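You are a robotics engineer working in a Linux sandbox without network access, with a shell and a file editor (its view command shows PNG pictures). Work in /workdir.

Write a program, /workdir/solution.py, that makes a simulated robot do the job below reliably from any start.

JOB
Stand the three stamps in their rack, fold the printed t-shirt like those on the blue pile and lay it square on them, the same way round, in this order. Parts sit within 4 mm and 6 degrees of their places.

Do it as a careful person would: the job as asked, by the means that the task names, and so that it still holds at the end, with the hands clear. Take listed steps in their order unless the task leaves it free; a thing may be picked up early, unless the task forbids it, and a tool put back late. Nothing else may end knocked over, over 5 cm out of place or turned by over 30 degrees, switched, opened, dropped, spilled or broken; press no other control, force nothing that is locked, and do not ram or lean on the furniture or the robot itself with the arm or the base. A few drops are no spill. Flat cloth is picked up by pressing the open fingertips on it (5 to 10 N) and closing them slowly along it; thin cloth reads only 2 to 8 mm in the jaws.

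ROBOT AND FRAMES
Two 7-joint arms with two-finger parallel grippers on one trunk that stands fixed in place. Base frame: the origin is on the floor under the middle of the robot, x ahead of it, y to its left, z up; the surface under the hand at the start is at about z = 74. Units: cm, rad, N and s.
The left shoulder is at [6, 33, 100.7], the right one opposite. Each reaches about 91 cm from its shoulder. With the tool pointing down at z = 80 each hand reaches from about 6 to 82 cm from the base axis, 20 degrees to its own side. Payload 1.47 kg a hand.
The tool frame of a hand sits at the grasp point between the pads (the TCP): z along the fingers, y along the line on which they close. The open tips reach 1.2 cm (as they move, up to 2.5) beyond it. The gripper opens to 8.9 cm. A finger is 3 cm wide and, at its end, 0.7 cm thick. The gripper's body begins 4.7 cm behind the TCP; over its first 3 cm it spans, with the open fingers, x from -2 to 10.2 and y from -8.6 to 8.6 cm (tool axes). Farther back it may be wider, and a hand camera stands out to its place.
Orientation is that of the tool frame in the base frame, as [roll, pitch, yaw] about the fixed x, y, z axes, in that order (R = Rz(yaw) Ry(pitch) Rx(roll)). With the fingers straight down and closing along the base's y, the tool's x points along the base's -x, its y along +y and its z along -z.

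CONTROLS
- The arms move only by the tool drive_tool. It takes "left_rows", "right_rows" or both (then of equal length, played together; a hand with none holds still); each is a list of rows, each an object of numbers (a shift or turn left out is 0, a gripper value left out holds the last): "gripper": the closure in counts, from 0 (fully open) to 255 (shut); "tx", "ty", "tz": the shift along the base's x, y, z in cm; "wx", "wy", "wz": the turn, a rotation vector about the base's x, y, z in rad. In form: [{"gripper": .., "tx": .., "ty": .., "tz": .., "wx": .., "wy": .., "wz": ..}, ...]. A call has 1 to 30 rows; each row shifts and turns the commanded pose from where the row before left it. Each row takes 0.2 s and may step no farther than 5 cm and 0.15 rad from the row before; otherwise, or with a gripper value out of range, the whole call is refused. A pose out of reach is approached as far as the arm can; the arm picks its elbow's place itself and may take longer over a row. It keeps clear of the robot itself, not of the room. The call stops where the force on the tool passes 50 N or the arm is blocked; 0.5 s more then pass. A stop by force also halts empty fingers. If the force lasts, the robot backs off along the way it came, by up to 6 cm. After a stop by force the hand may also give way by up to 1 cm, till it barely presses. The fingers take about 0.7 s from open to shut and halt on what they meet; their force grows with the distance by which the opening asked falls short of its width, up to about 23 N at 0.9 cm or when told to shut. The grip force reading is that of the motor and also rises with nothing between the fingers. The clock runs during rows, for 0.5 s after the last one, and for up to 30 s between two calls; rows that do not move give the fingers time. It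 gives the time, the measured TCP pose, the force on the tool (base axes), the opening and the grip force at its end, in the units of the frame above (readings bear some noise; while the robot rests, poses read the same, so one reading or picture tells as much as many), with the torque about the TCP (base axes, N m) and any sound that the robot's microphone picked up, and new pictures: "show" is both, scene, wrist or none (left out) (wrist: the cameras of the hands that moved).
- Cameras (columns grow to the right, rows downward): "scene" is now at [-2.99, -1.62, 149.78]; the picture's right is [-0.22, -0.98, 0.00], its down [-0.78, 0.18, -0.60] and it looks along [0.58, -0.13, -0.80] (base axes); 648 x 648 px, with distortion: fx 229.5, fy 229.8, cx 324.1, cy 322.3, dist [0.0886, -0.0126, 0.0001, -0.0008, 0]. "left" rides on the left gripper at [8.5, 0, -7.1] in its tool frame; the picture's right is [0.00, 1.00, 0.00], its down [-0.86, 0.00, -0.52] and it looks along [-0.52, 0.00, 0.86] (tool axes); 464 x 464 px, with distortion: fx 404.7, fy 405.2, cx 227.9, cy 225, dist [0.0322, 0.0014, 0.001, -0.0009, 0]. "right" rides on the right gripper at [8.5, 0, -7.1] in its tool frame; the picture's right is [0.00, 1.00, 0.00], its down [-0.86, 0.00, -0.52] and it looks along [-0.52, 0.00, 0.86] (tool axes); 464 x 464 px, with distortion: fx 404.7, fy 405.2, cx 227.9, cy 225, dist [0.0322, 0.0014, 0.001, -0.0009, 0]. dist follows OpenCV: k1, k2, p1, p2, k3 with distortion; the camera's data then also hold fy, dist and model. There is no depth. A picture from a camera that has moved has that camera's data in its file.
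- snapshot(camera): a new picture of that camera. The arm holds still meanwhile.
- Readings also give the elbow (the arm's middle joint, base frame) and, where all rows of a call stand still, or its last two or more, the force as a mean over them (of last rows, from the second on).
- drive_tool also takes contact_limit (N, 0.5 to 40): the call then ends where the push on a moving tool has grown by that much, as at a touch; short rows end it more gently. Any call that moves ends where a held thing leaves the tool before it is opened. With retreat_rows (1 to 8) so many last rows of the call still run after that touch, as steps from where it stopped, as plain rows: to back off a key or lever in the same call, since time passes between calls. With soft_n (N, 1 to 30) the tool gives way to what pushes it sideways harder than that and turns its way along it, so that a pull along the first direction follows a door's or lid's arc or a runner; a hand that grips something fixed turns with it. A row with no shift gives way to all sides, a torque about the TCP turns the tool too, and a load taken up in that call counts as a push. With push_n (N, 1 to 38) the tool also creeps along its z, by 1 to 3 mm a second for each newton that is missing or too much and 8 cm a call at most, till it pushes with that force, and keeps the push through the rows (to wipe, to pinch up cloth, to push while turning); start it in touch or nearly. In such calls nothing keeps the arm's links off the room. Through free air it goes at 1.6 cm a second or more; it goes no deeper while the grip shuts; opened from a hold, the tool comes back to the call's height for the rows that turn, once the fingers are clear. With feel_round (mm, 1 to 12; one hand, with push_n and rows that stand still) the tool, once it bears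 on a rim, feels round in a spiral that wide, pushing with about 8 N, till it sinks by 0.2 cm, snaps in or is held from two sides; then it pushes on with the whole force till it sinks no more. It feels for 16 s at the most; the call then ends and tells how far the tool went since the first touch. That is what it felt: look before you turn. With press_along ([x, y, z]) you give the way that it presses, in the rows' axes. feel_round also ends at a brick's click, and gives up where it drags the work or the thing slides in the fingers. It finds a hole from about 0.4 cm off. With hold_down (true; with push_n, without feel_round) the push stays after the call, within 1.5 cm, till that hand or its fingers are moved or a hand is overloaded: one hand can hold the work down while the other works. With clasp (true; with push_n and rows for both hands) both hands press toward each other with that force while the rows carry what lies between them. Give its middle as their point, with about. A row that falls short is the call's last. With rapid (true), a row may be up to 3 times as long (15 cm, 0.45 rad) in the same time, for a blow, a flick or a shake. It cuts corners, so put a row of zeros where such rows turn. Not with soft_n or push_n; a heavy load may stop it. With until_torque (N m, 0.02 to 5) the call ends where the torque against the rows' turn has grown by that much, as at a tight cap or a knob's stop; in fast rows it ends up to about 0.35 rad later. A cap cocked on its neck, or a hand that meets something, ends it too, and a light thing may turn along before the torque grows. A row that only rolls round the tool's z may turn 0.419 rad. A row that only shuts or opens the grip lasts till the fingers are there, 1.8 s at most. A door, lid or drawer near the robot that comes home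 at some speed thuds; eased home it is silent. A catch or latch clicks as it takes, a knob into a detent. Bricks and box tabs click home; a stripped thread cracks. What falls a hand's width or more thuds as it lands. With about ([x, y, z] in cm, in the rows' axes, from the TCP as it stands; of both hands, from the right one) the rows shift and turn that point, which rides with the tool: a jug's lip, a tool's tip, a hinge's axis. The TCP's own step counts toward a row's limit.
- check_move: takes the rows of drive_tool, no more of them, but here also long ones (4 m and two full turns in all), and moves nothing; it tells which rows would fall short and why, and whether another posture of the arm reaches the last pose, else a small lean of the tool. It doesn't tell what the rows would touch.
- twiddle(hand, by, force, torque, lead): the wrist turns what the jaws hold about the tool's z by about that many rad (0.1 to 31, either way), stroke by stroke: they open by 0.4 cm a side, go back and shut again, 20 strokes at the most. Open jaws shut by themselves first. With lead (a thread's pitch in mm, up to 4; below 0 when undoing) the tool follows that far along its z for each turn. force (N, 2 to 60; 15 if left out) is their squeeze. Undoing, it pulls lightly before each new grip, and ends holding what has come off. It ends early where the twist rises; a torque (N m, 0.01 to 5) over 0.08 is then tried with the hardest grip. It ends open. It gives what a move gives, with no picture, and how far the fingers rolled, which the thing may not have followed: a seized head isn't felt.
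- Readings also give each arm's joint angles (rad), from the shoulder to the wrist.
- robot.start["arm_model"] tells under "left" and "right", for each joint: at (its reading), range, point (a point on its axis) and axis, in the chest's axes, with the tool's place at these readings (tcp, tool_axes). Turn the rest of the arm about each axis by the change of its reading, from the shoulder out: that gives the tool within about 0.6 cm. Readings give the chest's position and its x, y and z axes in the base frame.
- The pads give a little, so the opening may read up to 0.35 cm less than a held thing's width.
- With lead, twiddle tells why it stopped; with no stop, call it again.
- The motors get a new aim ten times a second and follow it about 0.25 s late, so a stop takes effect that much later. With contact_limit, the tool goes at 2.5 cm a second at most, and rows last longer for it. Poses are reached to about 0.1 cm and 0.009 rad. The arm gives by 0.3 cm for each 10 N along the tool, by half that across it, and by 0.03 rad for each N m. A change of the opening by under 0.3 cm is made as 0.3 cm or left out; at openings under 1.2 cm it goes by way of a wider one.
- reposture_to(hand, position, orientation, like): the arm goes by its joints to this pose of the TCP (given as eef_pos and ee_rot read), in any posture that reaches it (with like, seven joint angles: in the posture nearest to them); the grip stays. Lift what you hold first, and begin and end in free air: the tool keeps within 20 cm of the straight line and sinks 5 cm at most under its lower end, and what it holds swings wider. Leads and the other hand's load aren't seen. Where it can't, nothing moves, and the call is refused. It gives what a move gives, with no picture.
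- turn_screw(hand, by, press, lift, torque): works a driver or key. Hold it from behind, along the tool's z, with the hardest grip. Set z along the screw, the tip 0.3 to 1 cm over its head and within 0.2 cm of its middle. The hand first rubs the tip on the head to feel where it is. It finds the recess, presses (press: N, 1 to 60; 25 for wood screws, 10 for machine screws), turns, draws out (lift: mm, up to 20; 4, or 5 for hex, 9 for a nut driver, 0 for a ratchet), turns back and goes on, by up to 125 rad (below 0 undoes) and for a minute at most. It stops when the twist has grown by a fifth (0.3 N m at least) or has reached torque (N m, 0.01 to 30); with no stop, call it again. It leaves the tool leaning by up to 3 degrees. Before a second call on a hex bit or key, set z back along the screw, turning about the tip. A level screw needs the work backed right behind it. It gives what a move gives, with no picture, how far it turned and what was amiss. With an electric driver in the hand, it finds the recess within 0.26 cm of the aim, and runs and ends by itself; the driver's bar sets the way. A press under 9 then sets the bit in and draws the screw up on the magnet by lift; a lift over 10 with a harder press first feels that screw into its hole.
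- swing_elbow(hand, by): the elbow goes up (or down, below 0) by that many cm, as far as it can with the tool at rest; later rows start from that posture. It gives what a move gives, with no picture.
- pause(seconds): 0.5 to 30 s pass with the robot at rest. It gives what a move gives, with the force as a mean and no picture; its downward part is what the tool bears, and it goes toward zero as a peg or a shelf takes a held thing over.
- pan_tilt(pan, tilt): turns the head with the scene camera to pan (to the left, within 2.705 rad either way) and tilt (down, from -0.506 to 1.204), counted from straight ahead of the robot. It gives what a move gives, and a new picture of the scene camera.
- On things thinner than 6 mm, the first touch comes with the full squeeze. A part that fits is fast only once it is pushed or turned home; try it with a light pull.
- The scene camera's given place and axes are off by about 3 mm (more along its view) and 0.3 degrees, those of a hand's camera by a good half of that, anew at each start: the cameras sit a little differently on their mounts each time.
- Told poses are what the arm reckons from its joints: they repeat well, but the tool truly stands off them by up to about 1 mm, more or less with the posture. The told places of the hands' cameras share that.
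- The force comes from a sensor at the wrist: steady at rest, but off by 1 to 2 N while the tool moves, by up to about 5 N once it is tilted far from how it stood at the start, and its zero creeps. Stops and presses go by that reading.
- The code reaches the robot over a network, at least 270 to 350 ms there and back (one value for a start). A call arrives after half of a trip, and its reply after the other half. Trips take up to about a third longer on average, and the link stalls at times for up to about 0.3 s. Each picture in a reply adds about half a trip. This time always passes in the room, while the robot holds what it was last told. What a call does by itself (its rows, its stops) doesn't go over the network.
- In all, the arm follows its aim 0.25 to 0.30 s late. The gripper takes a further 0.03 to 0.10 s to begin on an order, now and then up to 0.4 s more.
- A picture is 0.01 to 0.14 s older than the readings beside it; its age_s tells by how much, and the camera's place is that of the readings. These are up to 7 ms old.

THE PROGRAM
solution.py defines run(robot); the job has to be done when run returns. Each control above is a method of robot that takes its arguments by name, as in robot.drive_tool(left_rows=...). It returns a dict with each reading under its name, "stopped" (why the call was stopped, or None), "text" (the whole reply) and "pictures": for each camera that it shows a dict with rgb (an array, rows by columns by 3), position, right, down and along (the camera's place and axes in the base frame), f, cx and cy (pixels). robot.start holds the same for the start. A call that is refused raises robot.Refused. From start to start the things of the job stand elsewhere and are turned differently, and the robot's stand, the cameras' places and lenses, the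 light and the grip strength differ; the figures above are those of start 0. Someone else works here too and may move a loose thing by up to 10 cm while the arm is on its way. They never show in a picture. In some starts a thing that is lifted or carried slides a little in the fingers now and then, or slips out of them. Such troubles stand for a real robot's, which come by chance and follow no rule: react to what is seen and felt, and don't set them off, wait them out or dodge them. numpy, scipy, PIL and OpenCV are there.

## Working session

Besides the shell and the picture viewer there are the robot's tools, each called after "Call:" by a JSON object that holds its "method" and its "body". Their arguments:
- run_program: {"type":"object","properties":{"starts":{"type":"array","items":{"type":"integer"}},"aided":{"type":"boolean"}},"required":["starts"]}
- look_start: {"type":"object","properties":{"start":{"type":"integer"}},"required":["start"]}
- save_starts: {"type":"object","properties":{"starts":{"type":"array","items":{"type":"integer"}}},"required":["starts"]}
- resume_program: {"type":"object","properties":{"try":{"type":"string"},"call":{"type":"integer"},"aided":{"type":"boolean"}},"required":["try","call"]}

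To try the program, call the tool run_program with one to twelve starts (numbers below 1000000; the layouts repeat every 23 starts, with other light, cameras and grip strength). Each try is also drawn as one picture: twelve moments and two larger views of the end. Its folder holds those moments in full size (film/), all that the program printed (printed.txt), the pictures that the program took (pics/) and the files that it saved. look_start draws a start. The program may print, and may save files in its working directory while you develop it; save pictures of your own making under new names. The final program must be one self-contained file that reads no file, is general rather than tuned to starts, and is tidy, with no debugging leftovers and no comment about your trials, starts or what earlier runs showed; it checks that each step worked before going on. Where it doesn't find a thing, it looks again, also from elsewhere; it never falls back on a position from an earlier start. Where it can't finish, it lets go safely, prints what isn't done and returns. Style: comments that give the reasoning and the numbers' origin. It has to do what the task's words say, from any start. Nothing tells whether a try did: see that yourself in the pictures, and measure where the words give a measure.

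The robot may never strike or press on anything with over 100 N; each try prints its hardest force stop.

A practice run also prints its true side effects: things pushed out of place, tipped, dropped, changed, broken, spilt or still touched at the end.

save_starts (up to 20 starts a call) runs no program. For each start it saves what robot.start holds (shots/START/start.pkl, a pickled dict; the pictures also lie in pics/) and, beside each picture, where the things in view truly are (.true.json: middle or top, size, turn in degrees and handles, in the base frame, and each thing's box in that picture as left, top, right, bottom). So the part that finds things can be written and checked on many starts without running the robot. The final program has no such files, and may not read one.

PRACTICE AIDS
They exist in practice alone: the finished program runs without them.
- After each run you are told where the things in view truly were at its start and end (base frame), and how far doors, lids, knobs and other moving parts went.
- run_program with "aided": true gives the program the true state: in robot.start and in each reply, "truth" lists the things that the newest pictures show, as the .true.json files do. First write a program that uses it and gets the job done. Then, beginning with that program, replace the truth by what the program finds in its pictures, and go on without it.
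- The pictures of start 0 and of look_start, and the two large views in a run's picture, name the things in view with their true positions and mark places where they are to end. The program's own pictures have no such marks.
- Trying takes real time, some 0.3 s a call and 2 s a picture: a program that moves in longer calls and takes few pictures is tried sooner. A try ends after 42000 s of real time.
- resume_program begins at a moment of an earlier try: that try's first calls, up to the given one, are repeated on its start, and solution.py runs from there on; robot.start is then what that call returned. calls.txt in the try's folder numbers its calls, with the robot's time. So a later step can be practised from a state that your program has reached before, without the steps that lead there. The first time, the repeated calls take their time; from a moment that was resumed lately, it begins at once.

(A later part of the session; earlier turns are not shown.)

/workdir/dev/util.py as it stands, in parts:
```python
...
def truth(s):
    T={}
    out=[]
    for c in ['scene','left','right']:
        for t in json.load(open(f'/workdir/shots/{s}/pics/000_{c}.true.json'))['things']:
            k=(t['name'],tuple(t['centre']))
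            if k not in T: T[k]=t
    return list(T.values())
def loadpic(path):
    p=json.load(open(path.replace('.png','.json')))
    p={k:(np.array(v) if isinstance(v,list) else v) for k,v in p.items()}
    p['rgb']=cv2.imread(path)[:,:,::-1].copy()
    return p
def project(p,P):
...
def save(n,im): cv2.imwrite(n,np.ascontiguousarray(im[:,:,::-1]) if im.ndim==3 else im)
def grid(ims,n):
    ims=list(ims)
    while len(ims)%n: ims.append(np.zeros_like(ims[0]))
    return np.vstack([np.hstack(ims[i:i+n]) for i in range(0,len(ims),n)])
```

View /workdir/dev/a.png

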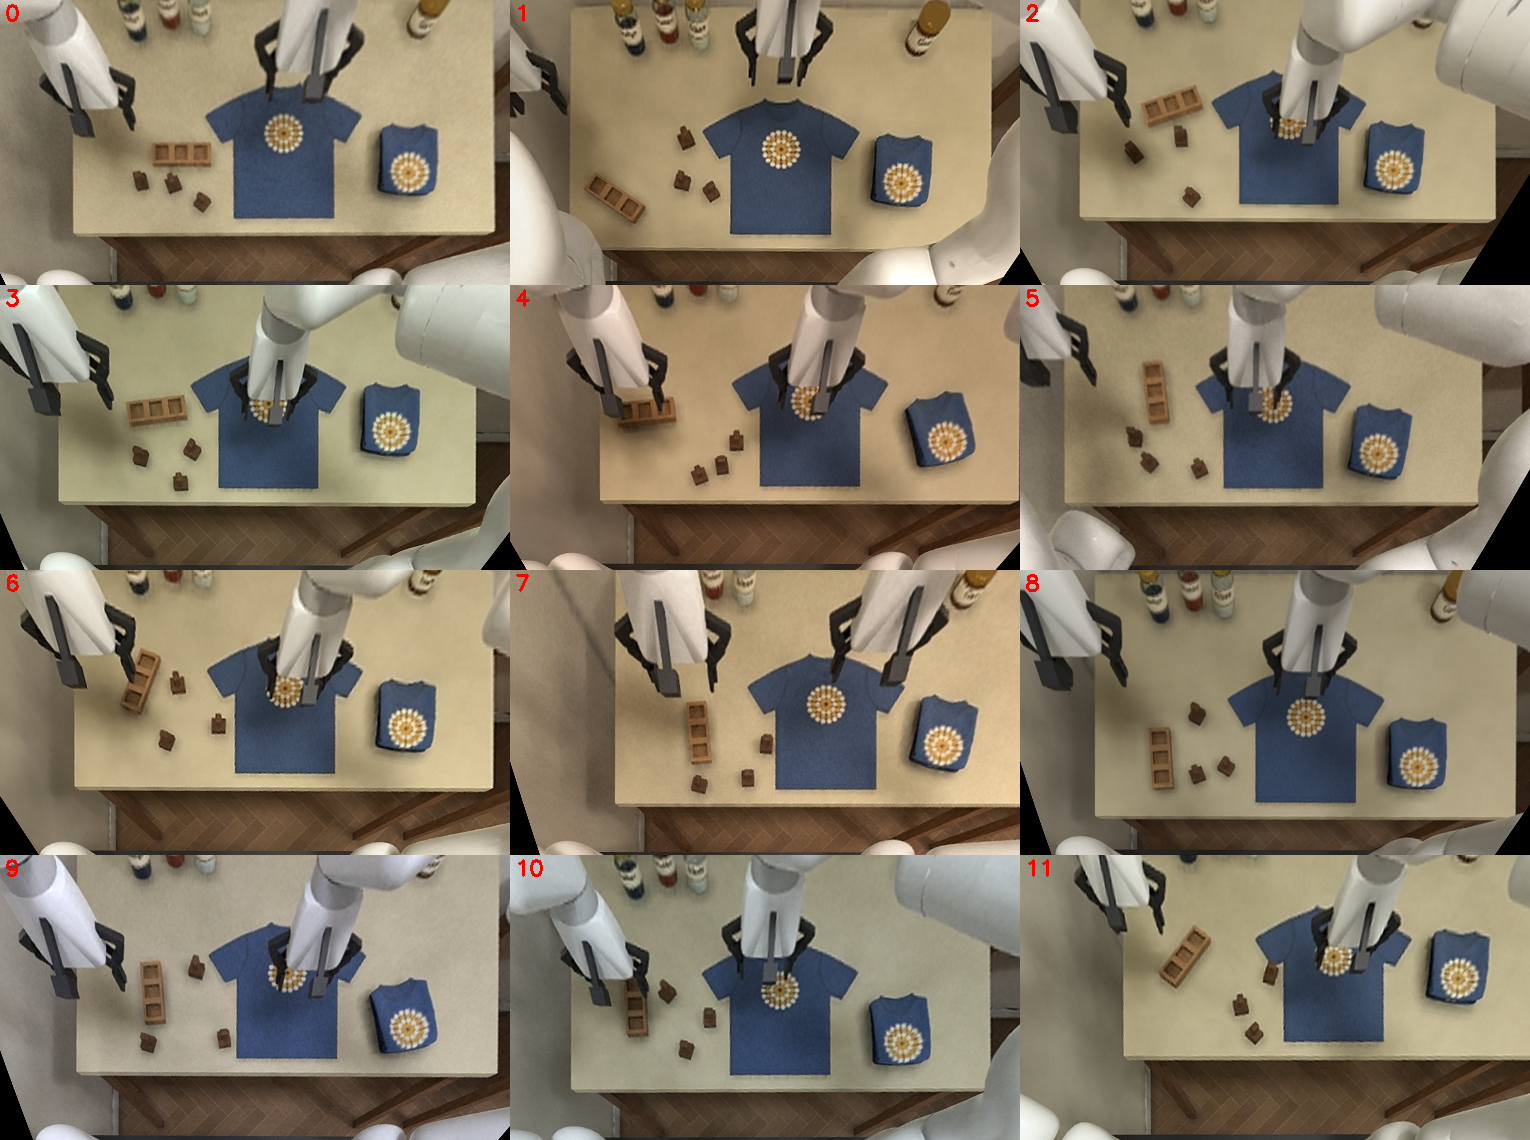

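View /workdir/dev/b.png

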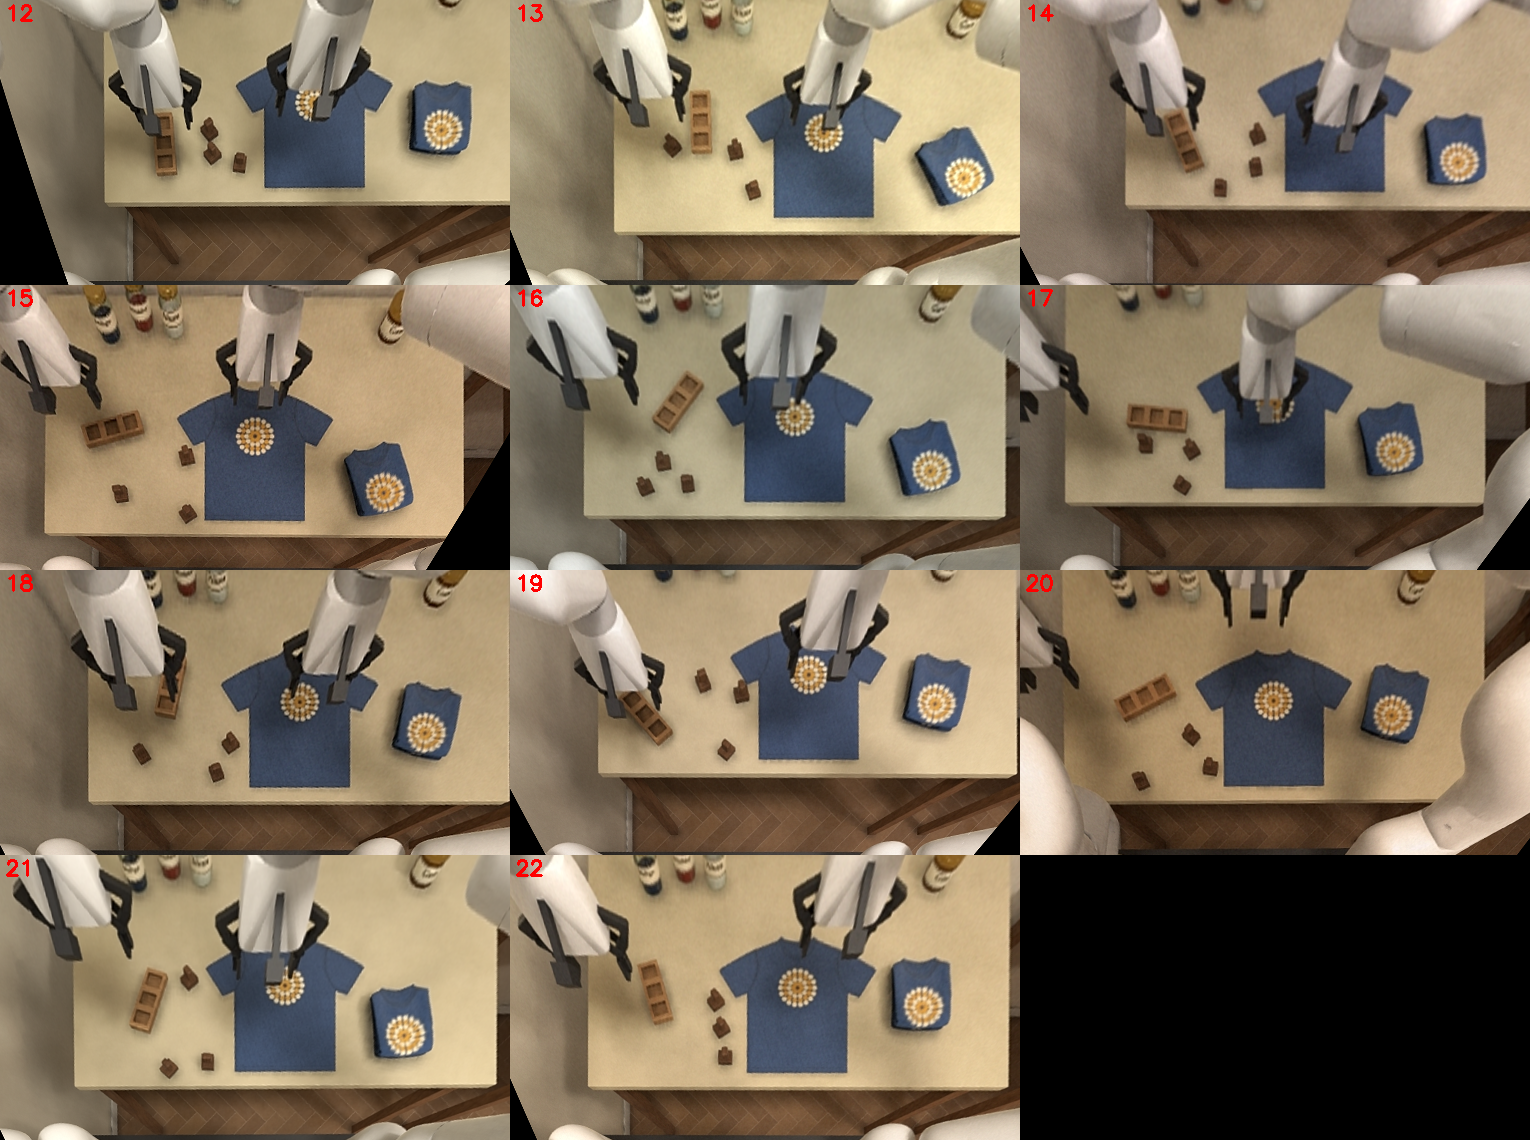

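```bash
cd /workdir; cat shots/2/pics/000_right.true.json | python3 -m json.tool | tr -d ' \n' | head -c 2500; echo; grep -l folded shots/*/pics/*.true.json
cat > dev/lib0.py <<'E'
import numpy as np, cv2, time
from scipy.spatial.transform import Rotation as Rot, Slerp
DOWN=np.array([[-1.,0,0],[0,1,0],[0,0,-1]])
def Rz(a): return Rot.from_rotvec([0,0,a]).as_matrix()
def Rv(v): return Rot.from_rotvec(v).as_matrix()
def down(yaw=0,lean=0):
    # lean>0: fingers point away from the camera side
    return Rz(np.radians(yaw))@Rv([0,-np.radians(lean),0])@DOWN
class Bot:
    def __init__(s,robot):
        s.r=robot; s.last=robot.start; s.t0=time.time()
    def pos(s,h): return np.array(s.last[h+'_eef_pos'],float)
    def rot(s,h): return Rot.from_euler('xyz',s.last[h+'_ee_rot']).as_matrix()
    def log(s,tag,hs=('left','right')):
        L=s.last
        print(f"[{L['t']:.1f}|{time.time()-s.t0:.0f}] {tag}",*[f"{h[0]}:{L[h+'_eef_pos']} F{L[h+'_wrist_force']} w{L[h+'_gripper_width']} g{L[h+'_gripper_force']}" for h in hs],L['stopped'] or '')
    def drive(s,**k):
        s.last=s.r.drive_tool(**k); return s.last
    def path(s,step=4.0,turn=0.13,grip=None,**kw):
        ways={h:kw.pop(h) for h in ('left','right') if h in kw}
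        cur={h:(s.pos(h),s.rot(h)) for h in ways}
        rows={h:[] for h in ways}
        for i in range(len(next(iter(ways.values())))):
            d={}
            for h in ways:
                p,R=ways[h][i]
                p=cur[h][0] if p is None else np.array(p,float); R=cur[h][1] if R is None else R
                d[h]=(p-cur[h][0],Rot.from_matrix(R@cur[h][1].T).as_rotvec()); cur[h]=(p,R)
            n=max(1,int(np.ceil(max(max(np.linalg.norm(a)/step,np.linalg.norm(b)/turn) for a,b in d.values()))))
            for h in ways:
                v=np.r_[d[h][0],d[h][1]]/n
                row=dict(zip(('tx','ty','tz','wx','wy','wz'),map(float,v)))
                if grip is not None: row['gripper']=grip
                rows[h]+=[row]*n
        N=len(next(iter(rows.values()))); show=kw.pop('show',None)
        for i in range(0,N,30):
            k=dict(kw)
            if show and i+30>=N: k['show']=show
            s.drive(**{h+'_rows':rows[h][i:i+30] for h in ways},**k)
            if s.last['stopped']: break
        return s.last
    def go(s,h,p,R=None,**k): return s.path(**{h:[(p,R)]},**k)
E
cat > dev/e1.py <<'E'
def run(robot):
    b=Bot(robot)
    r=b.path(left=[([45,17,90],down(0,0))],right=[([52,-60,100],down(0,-20))],show='both'); b.log('a'); print(r['text'])
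    for t in r['truth']: print(t)
    r=b.path(left=[([47.8,16.4,82],down(22,0))],right=[([42,-60,84],down(0,10))],show='wrist'); b.log('a')
    r=b.path(left=[([55,13.5,86],down(0,-25))],right=[([54,-47,83],down(-90,10))],show='wrist'); b.log('a')
    r=b.path(left=[([44,26,80],down(12,20))],right=[([70,-20,86],down(0,0))],show='wrist'); b.log('a')
    r=b.path(left=[([40,40,100],down(0,0))],right=[([38,-20,80],down(0,10))],show='wrist'); b.log('a')
    r=b.path(left=[([40,40,100],down(0,0))],right=[([66,-60,84],down(-170,0))],show='wrist'); b.log('a')
    print(r['text'])
    for g in (60,120,180,220,240,255):
        b.drive(left_rows=[{'gripper':g}]*2); b.log(str(g),['left'])
    b.go('left',[40,40,78]); 
    b.go('left',[40,40,73],step=0.3,contact_limit=3); b.log('touch shut',['left']); print(b.last['text'])
    for g in (200,130,0):
        b.go('left',[40,40,77.5],grip=g); b.drive(left_rows=[{'gripper':g}]*2);b.log('up',['left'])
        b.go('left',[40,40,73],step=0.3,contact_limit=3); b.log('touch',['left'])
    b.go('left',[40,40,90])
E
cat dev/lib0.py dev/e1.py > solution.py
```

```text
{"time_s":0.0,"things":[{"name":"stamprack","centre":[73.5,23.8,75.0],"size":[6.6,19.2,2.0],"yaw":-161.0,"tilt":0,"foot_top_z":[74.0,76.0]},{"name":"carvedstamp","centre":[58.0,36.3,76.3],"size":[4.6,4.0,4.6],"yaw":-142.0,"tilt":0,"foot_top_z":[74.0,78.6]},{"name":"carvedstamp","centre":[43.6,17.3,76.3],"size":[4.6,4.0,4.6],"yaw":-40.0,"tilt":0,"foot_top_z":[74.0,78.6]},{"name":"carvedstamp","centre":[63.2,20.9,76.3],"size":[4.6,4.0,4.6],"yaw":4.0,"tilt":0,"foot_top_z":[74.0,78.6]},{"name":"printedt-shirt","centre":[65.1,-15.0,74.2],"corners":[[76.6,10.2,74.3],[42.0,1.7,74.2],[42.0,-31.6,74.2],[76.6,-40.2,74.3]],"top_z":74.8,"own_corners":[[42.0,1.7,74.2],[42.0,-31.6,74.2],[76.6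,-40.2,74.3],[76.6,10.2,74.3]],"lies_open":1.0,"neck":[85.4,-15.0,74.2],"box":[-15,69,419,440]},{"name":"foldedbluet-shirt","centre":[56.2,-48.6,77.1],"size":[18.9,22.9,2.1],"yaw":-95.0,"tilt":0,"foot_top_z":[76.1,78.2]}]}
shots/2/pics/000_left.true.json
shots/2/pics/000_right.true.json
shots/2/pics/000_scene.true.json
```

Call:
{"method": "run_program", "body": {"starts": [0], "aided": true}}

```text
start 0: the program ran to its end; ended at 54 s after 24 calls; force stops 0; side effects: none; picture: runs/004_start0/film.png
truly, at the start (base frame, cm): stamp rack middle [57.5, 13.5, 75.0], turned 180.0 degrees; carved stamp middle [41.9, 6.9, 76.3], turned 143.0 degrees; carved stamp middle [48.8, 26.9, 76.3], turned -168.0 degrees; carved stamp middle [47.8, 16.4, 76.3], turned 112.0 degrees; printed t-shirt middle [60.1, -20.0, 74.2], its own corners (two of the hem, then the upper outer ends) [[37.0, -3.3, 74.2], [37.0, -36.6, 74.2], [71.6, -45.2, 74.3], [71.6, 5.2, 74.3]], the middle of its top edge [80.4, -20.0, 74.2], 100% lying open
truly, at the end (base frame, cm): stamp rack middle [57.5, 13.5, 75.0], turned 180.0 degrees; carved stamp middle [41.9, 6.9, 76.3], turned 143.0 degrees; carved stamp middle [48.8, 26.9, 76.3], turned -168.0 degrees; carved stamp middle [47.8, 16.4, 76.3], turned 112.0 degrees; printed t-shirt middle [60.1, -20.0, 74.2], its own corners (two of the hem, then the upper outer ends) [[37.0, -3.3, 74.2], [37.0, -36.6, 74.2], [71.6, -45.2, 74.3], [71.6, 5.2, 74.3]], the middle of its top edge [80.4, -20.0, 74.2], 100% lying open; folded blue t-shirt middle [54.7, -59.0, 77.1], turned -92.0 degrees; folded blue t-shirt middle [55.7, -60.0, 75.0], turned -94.0 degrees; lid middle [100.5, -65.0, 80.5], turned -90.0 degrees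; gum tin middle [100.5, -65.0, 77.5], turned -90.0 degrees
60 l:[40.04, 39.99, 100.03] F[-0.1, 0.1, -0.3] w6.79 g0.2 
[27.7|23] 120 l:[40.04, 39.99, 100.03] F[0.0, 0.0, -0.3] w4.69 g0.0 
[29.2|24] 180 l:[40.04, 39.99, 100.03] F[0.0, 0.1, -0.3] w2.59 g0.0 
[30.6|24] 220 l:[40.04, 39.99, 100.03] F[-0.1, 0.1, -0.3] w1.19 g0.0 
[32.1|26] 240 l:[40.04, 39.99, 100.03] F[-0.1, 0.0, -0.2] w0.56 g0.0 
[33.5|27] 255 l:[40.04, 39.99, 100.03] F[-0.1, 0.0, -0.2] w0.0 g18.5 
[37.9|30] touch shut l:[40.02, 39.97, 76.4] F[0.0, 0.0, 0.0] w0.0 g18.8 stopped in row 7 (left hand): the force on the tool changed by as much as was asked; the commanded pose now lies on the row's line, as far along as the tool got
t: 37.9
left_eef_pos: [40.02, 39.97, 76.4]
left_ee_rot: [-3.141, -0.002, -3.141]
left_wrist_force: [0.0, 0.0, 0.0]
left_ft_torque: [-0.01, 0.0, 0.0]
left_gripper_width: 0.0
left_gripper_force: 18.8
left_joint angles: [1.436, -0.468, -1.765, 2.628, -0.883, 0.611, -2.709]
left_elbow: [9.19, 47.7, 126.4]
right_eef_pos: [66.01, -59.84, 83.87]
right_ee_rot: [-3.138, 0.002, 0.175]
right_wrist_force: [-0.2, -0.2, -0.1]
right_ft_torque: [0.02, -0.03, 0.0]
right_gripper_width: 8.89
right_gripper_force: 0.1
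right_joint angles: [2.049, -1.511, -1.426, 1.192, -1.566, 1.73, -0.07]
right_elbow: [24.08, -56.51, 103.2]
left joints allow a turn about the tool's z of: [0.524, -6.283]
chest position: [-0.01, 0.01, 100.7]
chest axes: [[1.0, 0.0, 0.0], [0.0, 1.0, 0.0], [0.0, 0.0, 1.0]]
head pan, tilt: [-0.222, 0.93]
stopped in row 7 (left hand): the force on the tool changed by as much as was asked; the commanded pose now lies on the row's line, as far along as the tool got
[40.7|32] up l:[39.92, 40.01, 77.49] F[0.0, -0.1, -0.2] w1.89 g0.1 
[42.5|33] touch l:[40.06, 40.05, 76.48] F[0.0, 0.1, 0.4] w1.89 g0.1 stopped in row 5 (left hand): the force on the tool changed by as much as was asked; the commanded pose now lies on the row's line, as far along as the tool got
[45.4|35] up l:[39.9, 39.99, 77.48] F[-0.1, 0.1, -0.1] w4.41 g0.0 
[47.4|37] touch l:[40.03, 39.99, 76.35] F[-0.1, 0.5, 0.5] w4.41 g0.0 stopped in row 6 (left hand): the force on the tool changed by as much as was asked; the commanded pose now lies on the row's line, as far along as the tool got
[49.7|38] up l:[40.02, 39.98, 77.47] F[-0.2, 0.1, -0.3] w8.89 g0.1 
[52.5|40] touch l:[40.03, 39.97, 75.2] F[-0.1, 0.3, 0.6] w8.89 g0.0 stopped in row 10 (left hand): the force on the tool changed by as much as was asked; the commanded pose now lies on the row's line, as far along as the tool got
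```

```bash
cd /workdir; ls runs/004_start0 runs/004_start0/pics runs/004_start0/film; grep -E "^\[|folded" runs/004_start0/printed.txt | head -12 | cut -c1-260; cd dev; python3 -c "
from util import *
fs=sorted(glob.glob('../runs/004_start0/pics/*right.png'))[-6:]+sorted(glob.glob('../runs/004_start0/pics/*left.png'))[-6:-2]
print(fs)
save('a.png',grid([loadpic(f)['rgb'] for f in fs],4))"
```

```text
runs/004_start0:
calls.txt
film
film.png
pics
printed.txt
solution.py

runs/004_start0/film:
00_0s.png
01_3s.png
02_11s.png
03_11s.png
04_19s.png
05_25s.png
06_31s.png
07_38s.png
08_44s.png
09_44s.png
10_50s.png
11_54s.png

runs/004_start0/pics:
000_left.json
000_left.png
000_right.json
000_right.png
000_scene.json
000_scene.png
001_left.json
001_left.png
001_right.json
001_right.png
001_scene.json
001_scene.png
002_left.json
002_left.png
002_right.json
002_right.png
003_left.json
003_left.png
003_right.json
003_right.png
005_left.json
005_left.png
005_right.json
005_right.png
006_left.json
006_left.png
006_right.json
006_right.png
008_left.json
008_left.png
008_right.json
008_right.png
[3.1|3] a l:[44.95, 16.99, 90.06] F[0.0, 0.1, -0.1] w8.89 g0.0 r:[52.0, -59.89, 99.97] F[0.6, 0.8, 0.6] w8.89 g0.0 
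{'name': 'folded blue t-shirt', 'centre': [54.7, -59.0, 77.1], 'size': [18.9, 22.9, 2.1], 'yaw': -92.0, 'tilt': 0, 'foot_top_z': [76.1, 78.2]}
{'name': 'folded blue t-shirt', 'centre': [55.7, -60.0, 75.0], 'size': [18.9, 22.9, 2.1], 'yaw': -94.0, 'tilt': 0, 'foot_top_z': [73.8, 76.2]}
[6.2|6] a l:[47.78, 16.43, 81.97] F[0.0, 0.0, -0.1] w8.89 g0.1 r:[42.09, -59.96, 84.07] F[0.1, 0.1, -0.3] w8.89 g0.1 
[10.9|9] a l:[55.04, 13.39, 86.04] F[0.1, 0.1, -0.1] w8.89 g0.1 r:[53.91, -47.18, 82.99] F[0.2, 0.0, 0.0] w8.89 g0.0 
[14.8|13] a l:[44.0, 26.01, 80.01] F[0.0, 0.0, -0.2] w8.89 g0.0 r:[69.98, -19.8, 86.03] F[0.1, 0.4, 0.0] w8.89 g0.1 
[18.6|16] a l:[40.04, 39.99, 100.03] F[-0.1, -0.1, -0.2] w8.89 g0.0 r:[38.16, -20.12, 80.0] F[0.3, -0.3, 0.0] w8.89 g0.0 
[24.5|20] a l:[40.03, 39.98, 100.03] F[-0.2, 0.0, -0.1] w8.89 g0.0 r:[66.04, -59.8, 83.87] F[0.0, -0.4, 0.0] w8.89 g0.1 
[26.3|22] 60 l:[40.04, 39.99, 100.03] F[-0.1, 0.1, -0.3] w6.79 g0.2 
[27.7|23] 120 l:[40.04, 39.99, 100.03] F[0.0, 0.0, -0.3] w4.69 g0.0 
[29.2|24] 180 l:[40.04, 39.99, 100.03] F[0.0, 0.1, -0.3] w2.59 g0.0 
[30.6|24] 220 l:[40.04, 39.99, 100.03] F[-0.1, 0.1, -0.3] w1.19 g0.0 
['../runs/004_start0/pics/001_right.png', '../runs/004_start0/pics/002_right.png', '../runs/004_start0/pics/003_right.png', '../runs/004_start0/pics/005_right.png', '../runs/004_start0/pics/006_right.png', '../runs/004_start0/pics/008_right.png', '../runs/004_start0/pics/001_left.png', '../runs/004_start0/pics/002_left.png', '../runs/004_start0/pics/003_left.png', '../runs/004_start0/pics/005_left.png']
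```

View /workdir/dev/a.png

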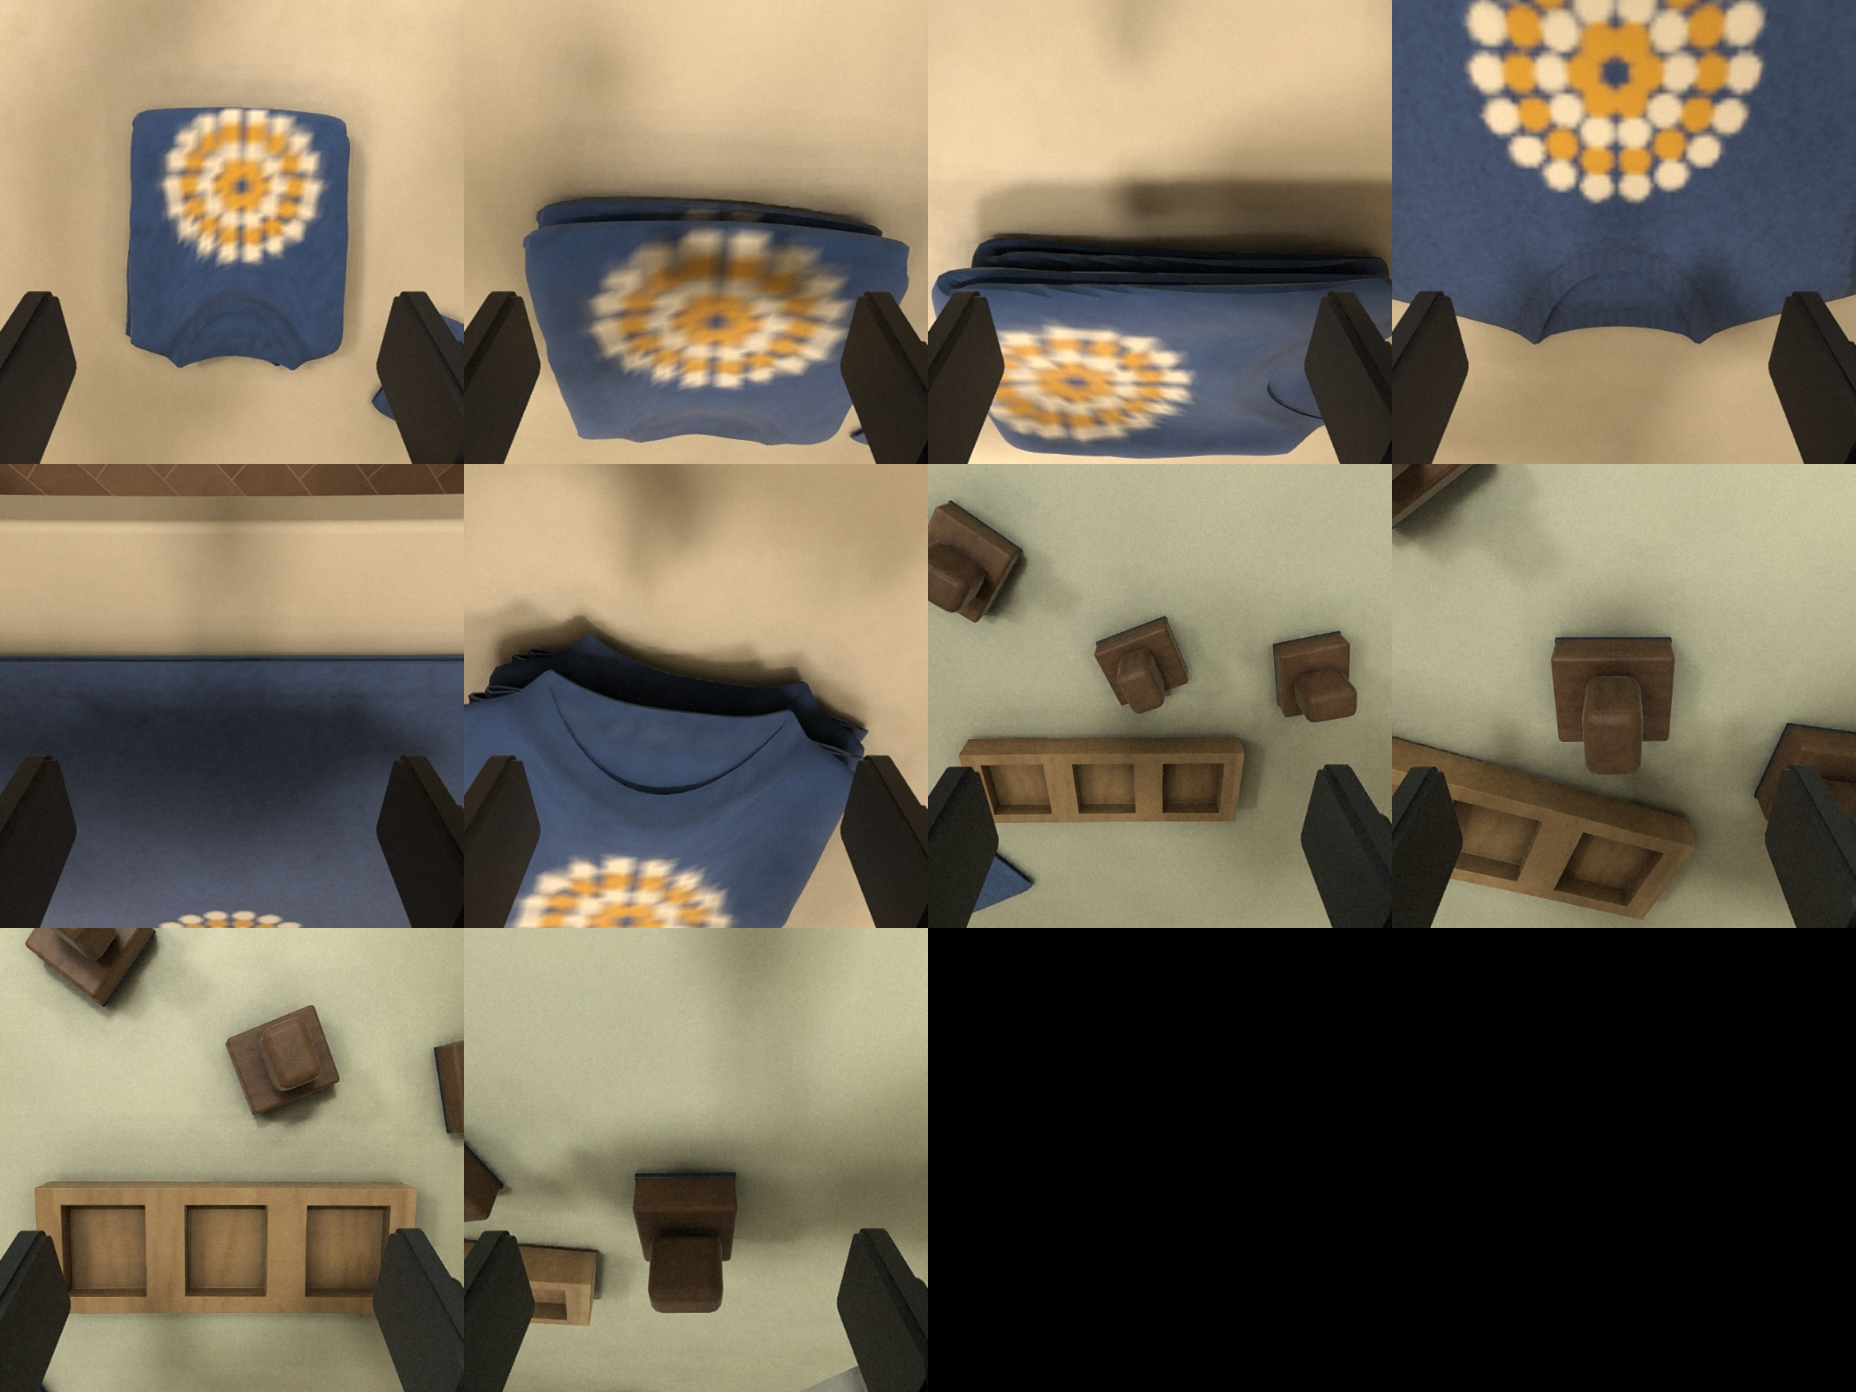

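View /workdir/runs/004_start0/film.png

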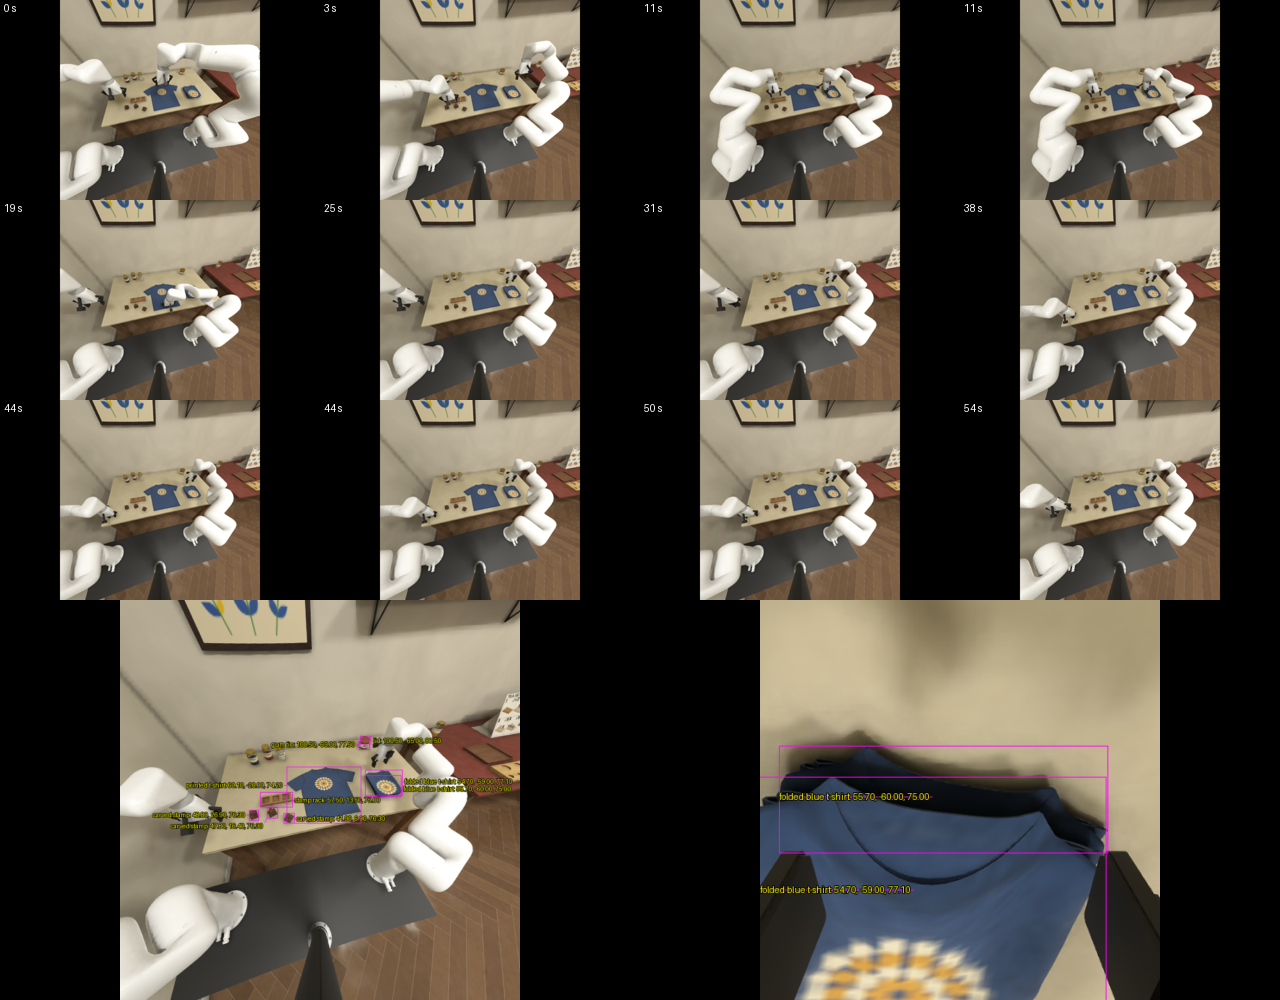

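```bash
cd /workdir; cat >> dev/lib0.py <<'E'
    def still(s,hs,n=2,grip=None,**k):
        row={} if grip is None else {'gripper':int(grip)}
        row['tz']=0.0
        return s.drive(**{h+'_rows':[row]*n for h in hs},**k)
    def pinch(s,h,w,f=7,n=8):
        g0=counts(w)
        p=s.pos(h); s.go(h,p+s.rot(h)[:,2]*4,step=0.4,contact_limit=2.5); s.log('touch',[h])
        rows=[{'gripper':g0}]*3+[{'gripper':int(g)} for g in np.linspace(g0,255,n+1)[1:]]+[{'gripper':255}]*2
        s.drive(**{h+'_rows':rows},push_n=f,show='wrist'); s.log('pinched',[h])
    def shirt(s):
        for t in s.last.get('truth',[]):
            if t['name'].startswith('printed'): print('   ',{k:v for k,v in t.items() if k not in('name','box','corners')})
def counts(w): return int(np.clip(round(255*(1-w/8.89)),0,255))
E
cat > dev/e2.py <<'E'
def run(robot):
    b=Bot(robot)
    y=-10+9.3; xa,xb=35,71
    def both(pts,**k):
        r=b.path(left=[([xa,y+dy,76.5+h],None) for dy,h in pts],right=[([xb,y+dy,76.5+h],None) for dy,h in pts],**k); b.log(str(pts[-1])); b.shirt()
    b.path(left=[([xa,y,88],down(0,0))],right=[([xb,y,88],down(0,10))],grip=counts(3.5)); b.log('a')
    both([(0,1.5)],show='both')
    b.pinch('left',3.5); b.pinch('right',3.5)
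    both([(0,4)],step=1,show='both')
    both([(-5,12)],step=1.5,show='both')
    both([(-16,19)],step=1.5,show='both')
    arc=lambda a:(-15+15*np.sin(np.radians(a)),15*np.cos(np.radians(a)))
    both([arc(a) for a in (0,15,30,45)],step=1.5,show='both')
    both([arc(a) for a in (60,75)],step=1,show='both')
    both([(0,0.7)],step=1,show='both')
    b.still(['left','right'],3,counts(3))
    both([(0,12)],step=1.5,show='both')
    b.path(left=[([35,25,100],down(0,0))],right=[([45,-10,110],down(0,-20))],grip=0,show='both'); b.log('a'); b.shirt()
E
cat dev/lib0.py dev/e2.py > solution.py
cat > dev/sheet.py <<'E'
import sys,os
from util import *
# usage: sheet.py run cams(s,l,r) [from to] [size]
run=sorted(glob.glob('/workdir/runs/*'))[-1] if sys.argv[1]=='-' else glob.glob(f'/workdir/runs/{sys.argv[1]}*')[0]
cams=sys.argv[2]; a=int(sys.argv[3]) if len(sys.argv)>3 else 1; b=int(sys.argv[4]) if len(sys.argv)>4 else 999
S=int(sys.argv[5]) if len(sys.argv)>5 else 260; n=int(sys.argv[6]) if len(sys.argv)>6 else 6
ims=[]
for f in sorted(glob.glob(run+'/pics/*.png')):
    k,c=os.path.basename(f)[:-4].split('_')[:2]
    if c[0] not in cams or not a<=int(k)<=b: continue
    p=loadpic(f); im=p['rgb']
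    if c=='scene':
        s=int(run.split('start')[-1].split('_')[0])%23
        t=[t for t in truth(s) if t['name'].startswith('printed')][0]['centre']
        u,v=project(p,np.array([[t[0]-3,t[1]-5,78]]))[0].astype(int)
        im=im[max(0,v-100):v+100,max(0,u-100):u+100]
    im=cv2.resize(im,(S,S),interpolation=cv2.INTER_AREA if im.shape[0]>S else cv2.INTER_CUBIC)
    im=(255*(im/255.)**0.75).astype(np.uint8)
    cv2.putText(im,k+c[0],(3,16),0,.55,(255,0,0),2); ims.append(im)
save('/workdir/dev/a.png',grid(ims,min(n,len(ims)))); print(run,len(ims))
E
```

```text
(no output)
```

Call:
{"method": "run_program", "body": {"starts": [15], "aided": true}}

```text
start 15: the program ran to its end; ended at 45 s after 15 calls; force stops 0; side effects: none; picture: runs/005_start15/film.png
truly, at the start (base frame, cm): stamp rack middle [61.3, 36.8, 75.0], turned -164.0 degrees; carved stamp middle [40.1, 34.1, 76.3], turned -171.0 degrees; carved stamp middle [52.4, 12.5, 76.3], turned -74.0 degrees; carved stamp middle [33.6, 12.1, 76.3], turned -55.0 degrees; printed t-shirt middle [55.1, -10.0, 74.2], its own corners (two of the hem, then the upper outer ends) [[32.0, 6.7, 74.2], [32.0, -26.6, 74.2], [66.6, -35.2, 74.3], [66.6, 15.2, 74.3]], the middle of its top edge [75.4, -10.0, 74.2], 100% lying open
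truly, at the end (base frame, cm): stamp rack middle [61.3, 36.8, 75.0], turned -164.0 degrees; carved stamp middle [40.1, 34.1, 76.3], turned -171.0 degrees; carved stamp middle [52.4, 12.5, 76.3], turned -74.0 degrees; carved stamp middle [33.6, 12.1, 76.3], turned -55.0 degrees; printed t-shirt middle [54.9, -10.1, 74.5], its own corners (two of the hem, then the upper outer ends) [[32.0, -2.0, 74.2], [31.7, -23.6, 74.2], [66.1, -32.7, 74.2], [64.8, -10.8, 74.1]], the middle of its top edge [75.0, -7.6, 74.2], 81% lying open
0, -25.0, 74.2], [66.8, -33.4, 74.3], [66.4, 12.9, 74.2]], 'lies_open': 0.94, 'neck': [75.3, -8.0, 74.2]}
[23.6|432] (-5, 12) l:[35.01, -5.73, 88.55] F[0.1, 0.2, -0.2] w0.36 g27.6 r:[70.94, -5.63, 88.44] F[0.0, 0.3, -0.1] w0.32 g27.7 
    {'centre': [55.1, -12.1, 78.3], 'top_z': 87.2, 'own_corners': [[31.7, -5.3, 80.6], [32.0, -24.6, 74.3], [66.7, -33.1, 74.2], [66.2, 0.3, 74.1]], 'lies_open': 0.67, 'neck': [75.2, -10.1, 79.3]}
[26.8|527] (-16, 19) l:[34.97, -16.68, 95.48] F[0.0, 0.2, -0.2] w0.36 g27.8 r:[71.04, -16.65, 95.6] F[0.0, 0.2, -0.4] w0.32 g27.6 
    {'centre': [55.1, -18.5, 82.9], 'top_z': 94.3, 'own_corners': [[31.8, -15.4, 87.4], [32.1, -24.5, 74.3], [66.6, -33.0, 74.2], [66.2, -14.1, 78.9]], 'lies_open': 0.33, 'neck': [75.0, -17.9, 85.3]}
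[30.9|646] (np.float64(-4.3933982822017885), np.float64(10.606601717798213)) l:[34.98, -5.05, 87.12] F[0.2, 0.0, -0.2] w0.36 g27.6 r:[70.97, -5.12, 86.94] F[0.0, 0.4, -0.2] w0.32 g28.2 
    {'centre': [55.0, -12.0, 77.5], 'top_z': 85.8, 'own_corners': [[31.7, -4.4, 79.1], [32.1, -24.5, 74.2], [66.7, -32.9, 74.2], [65.0, -10.8, 74.1]], 'lies_open': 0.63, 'neck': [75.2, -9.2, 77.5]}
[33.9|737] (np.float64(-0.5111126056639748), np.float64(3.882285676537811)) l:[34.96, -1.19, 80.38] F[-0.1, -0.1, 0.3] w0.36 g28.0 r:[71.08, -1.26, 80.53] F[0.1, 0.2, 0.1] w0.32 g28.4 
    {'centre': [55.1, -10.6, 74.9], 'top_z': 79.3, 'own_corners': [[31.9, -2.1, 74.2], [32.1, -24.5, 74.3], [66.7, -32.9, 74.2], [64.9, -10.8, 74.1]], 'lies_open': 0.74, 'neck': [75.2, -7.6, 74.2]}
[36.2|812] (0, 0.7) l:[35.04, -0.73, 77.29] F[0.1, -0.3, 1.2] w0.41 g27.5 r:[71.01, -0.74, 77.3] F[-0.3, -0.2, 1.6] w0.32 g27.8 
    {'centre': [54.9, -10.2, 74.5], 'top_z': 77.1, 'own_corners': [[31.9, -1.5, 74.1], [31.7, -23.6, 74.2], [66.1, -32.7, 74.2], [64.9, -10.8, 74.1]], 'lies_open': 0.78, 'neck': [75.1, -7.6, 74.2]}
[40.9|889] (0, 12) l:[35.05, -0.65, 88.59] F[-0.3, 0.1, -0.1] w3.0 g0.1 r:[71.02, -0.74, 88.47] F[0.3, 0.0, -0.1] w3.0 g0.0 
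    {'centre': [54.9, -10.1, 74.5], 'top_z': 76.7, 'own_corners': [[32.0, -2.0, 74.2], [31.7, -23.6, 74.2], [66.1, -32.7, 74.2], [64.8, -10.8, 74.1]], 'lies_open': 0.81, 'neck': [75.0, -7.6, 74.2]}
[44.4|892] a l:[34.88, 25.03, 99.94] F[-0.3, 0.2, -0.1] w8.88 g0.0 r:[45.01, -9.97, 110.07] F[-0.2, 0.1, 0.3] w8.88 g0.0 
    {'centre': [54.9, -10.1, 74.5], 'top_z': 76.7, 'own_corners': [[32.0, -2.0, 74.2], [31.7, -23.6, 74.2], [66.1, -32.7, 74.2], [64.8, -10.8, 74.1]], 'lies_open': 0.81, 'neck': [75.0, -7.6, 74.2]}
```

```bash
cd /workdir/dev; python3 sheet.py - slr; head -12 $(ls -d ../runs/*|tail -1)/printed.txt | cut -c1-200
```

```text
/workdir/runs/005_start15 29
[3.6|2] a l:[34.92, -0.69, 88.04] F[-0.1, 0.1, -0.2] w3.49 g0.0 r:[70.96, -0.59, 88.08] F[0.3, 0.4, 0.1] w3.51 g0.0 
[5.2|7] (0, 1.5) l:[35.11, -0.72, 77.97] F[-0.3, 0.3, -0.1] w3.49 g0.0 r:[70.94, -0.77, 77.89] F[0.0, 0.2, -0.4] w3.51 g0.0 
    {'centre': [55.1, -10.0, 74.2], 'top_z': 74.8, 'own_corners': [[32.0, 6.7, 74.2], [32.0, -26.6, 74.2], [66.6, -35.2, 74.3], [66.6, 15.2, 74.3]], 'lies_open': 1.0, 'neck': [75.4, -10.0, 74.2]}
[7.7|21] touch l:[35.14, -0.76, 76.76] F[-0.6, -0.1, 1.6] w3.49 g0.0 stopped in row 6 (left hand): the force on the tool changed by as much as was asked; the commanded pose now lies on the row's line,
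[11.8|86] pinched l:[35.18, -0.79, 76.75] F[0.1, 0.7, 6.6] w0.41 g28.0 
[13.9|132] touch r:[71.19, -0.69, 76.94] F[0.4, -0.1, 1.8] w3.51 g0.2 stopped in row 5 (right hand): the force on the tool changed by as much as was asked; the commanded pose now lies on the row's lin
[18.0|257] pinched r:[71.37, -0.59, 76.92] F[-0.3, 0.1, 7.4] w0.32 g27.7 
[20.7|340] (0, 4) l:[35.06, -0.7, 80.4] F[0.1, -0.1, -0.4] w0.36 g28.4 r:[70.93, -0.94, 79.82] F[-0.1, 0.1, -0.1] w0.32 g27.6 
    {'centre': [55.1, -9.3, 74.8], 'top_z': 79.0, 'own_corners': [[31.7, 3.4, 74.2], [32.0, -25.0, 74.2], [66.8, -33.4, 74.3], [66.4, 12.9, 74.2]], 'lies_open': 0.94, 'neck': [75.3, -8.0, 74.2]}
[23.6|432] (-5, 12) l:[35.01, -5.73, 88.55] F[0.1, 0.2, -0.2] w0.36 g27.6 r:[70.94, -5.63, 88.44] F[0.0, 0.3, -0.1] w0.32 g27.7 
    {'centre': [55.1, -12.1, 78.3], 'top_z': 87.2, 'own_corners': [[31.7, -5.3, 80.6], [32.0, -24.6, 74.3], [66.7, -33.1, 74.2], [66.2, 0.3, 74.1]], 'lies_open': 0.67, 'neck': [75.2, -10.1, 79.3]}
[26.8|527] (-16, 19) l:[34.97, -16.68, 95.48] F[0.0, 0.2, -0.2] w0.36 g27.8 r:[71.04, -16.65, 95.6] F[0.0, 0.2, -0.4] w0.32 g27.6 
```

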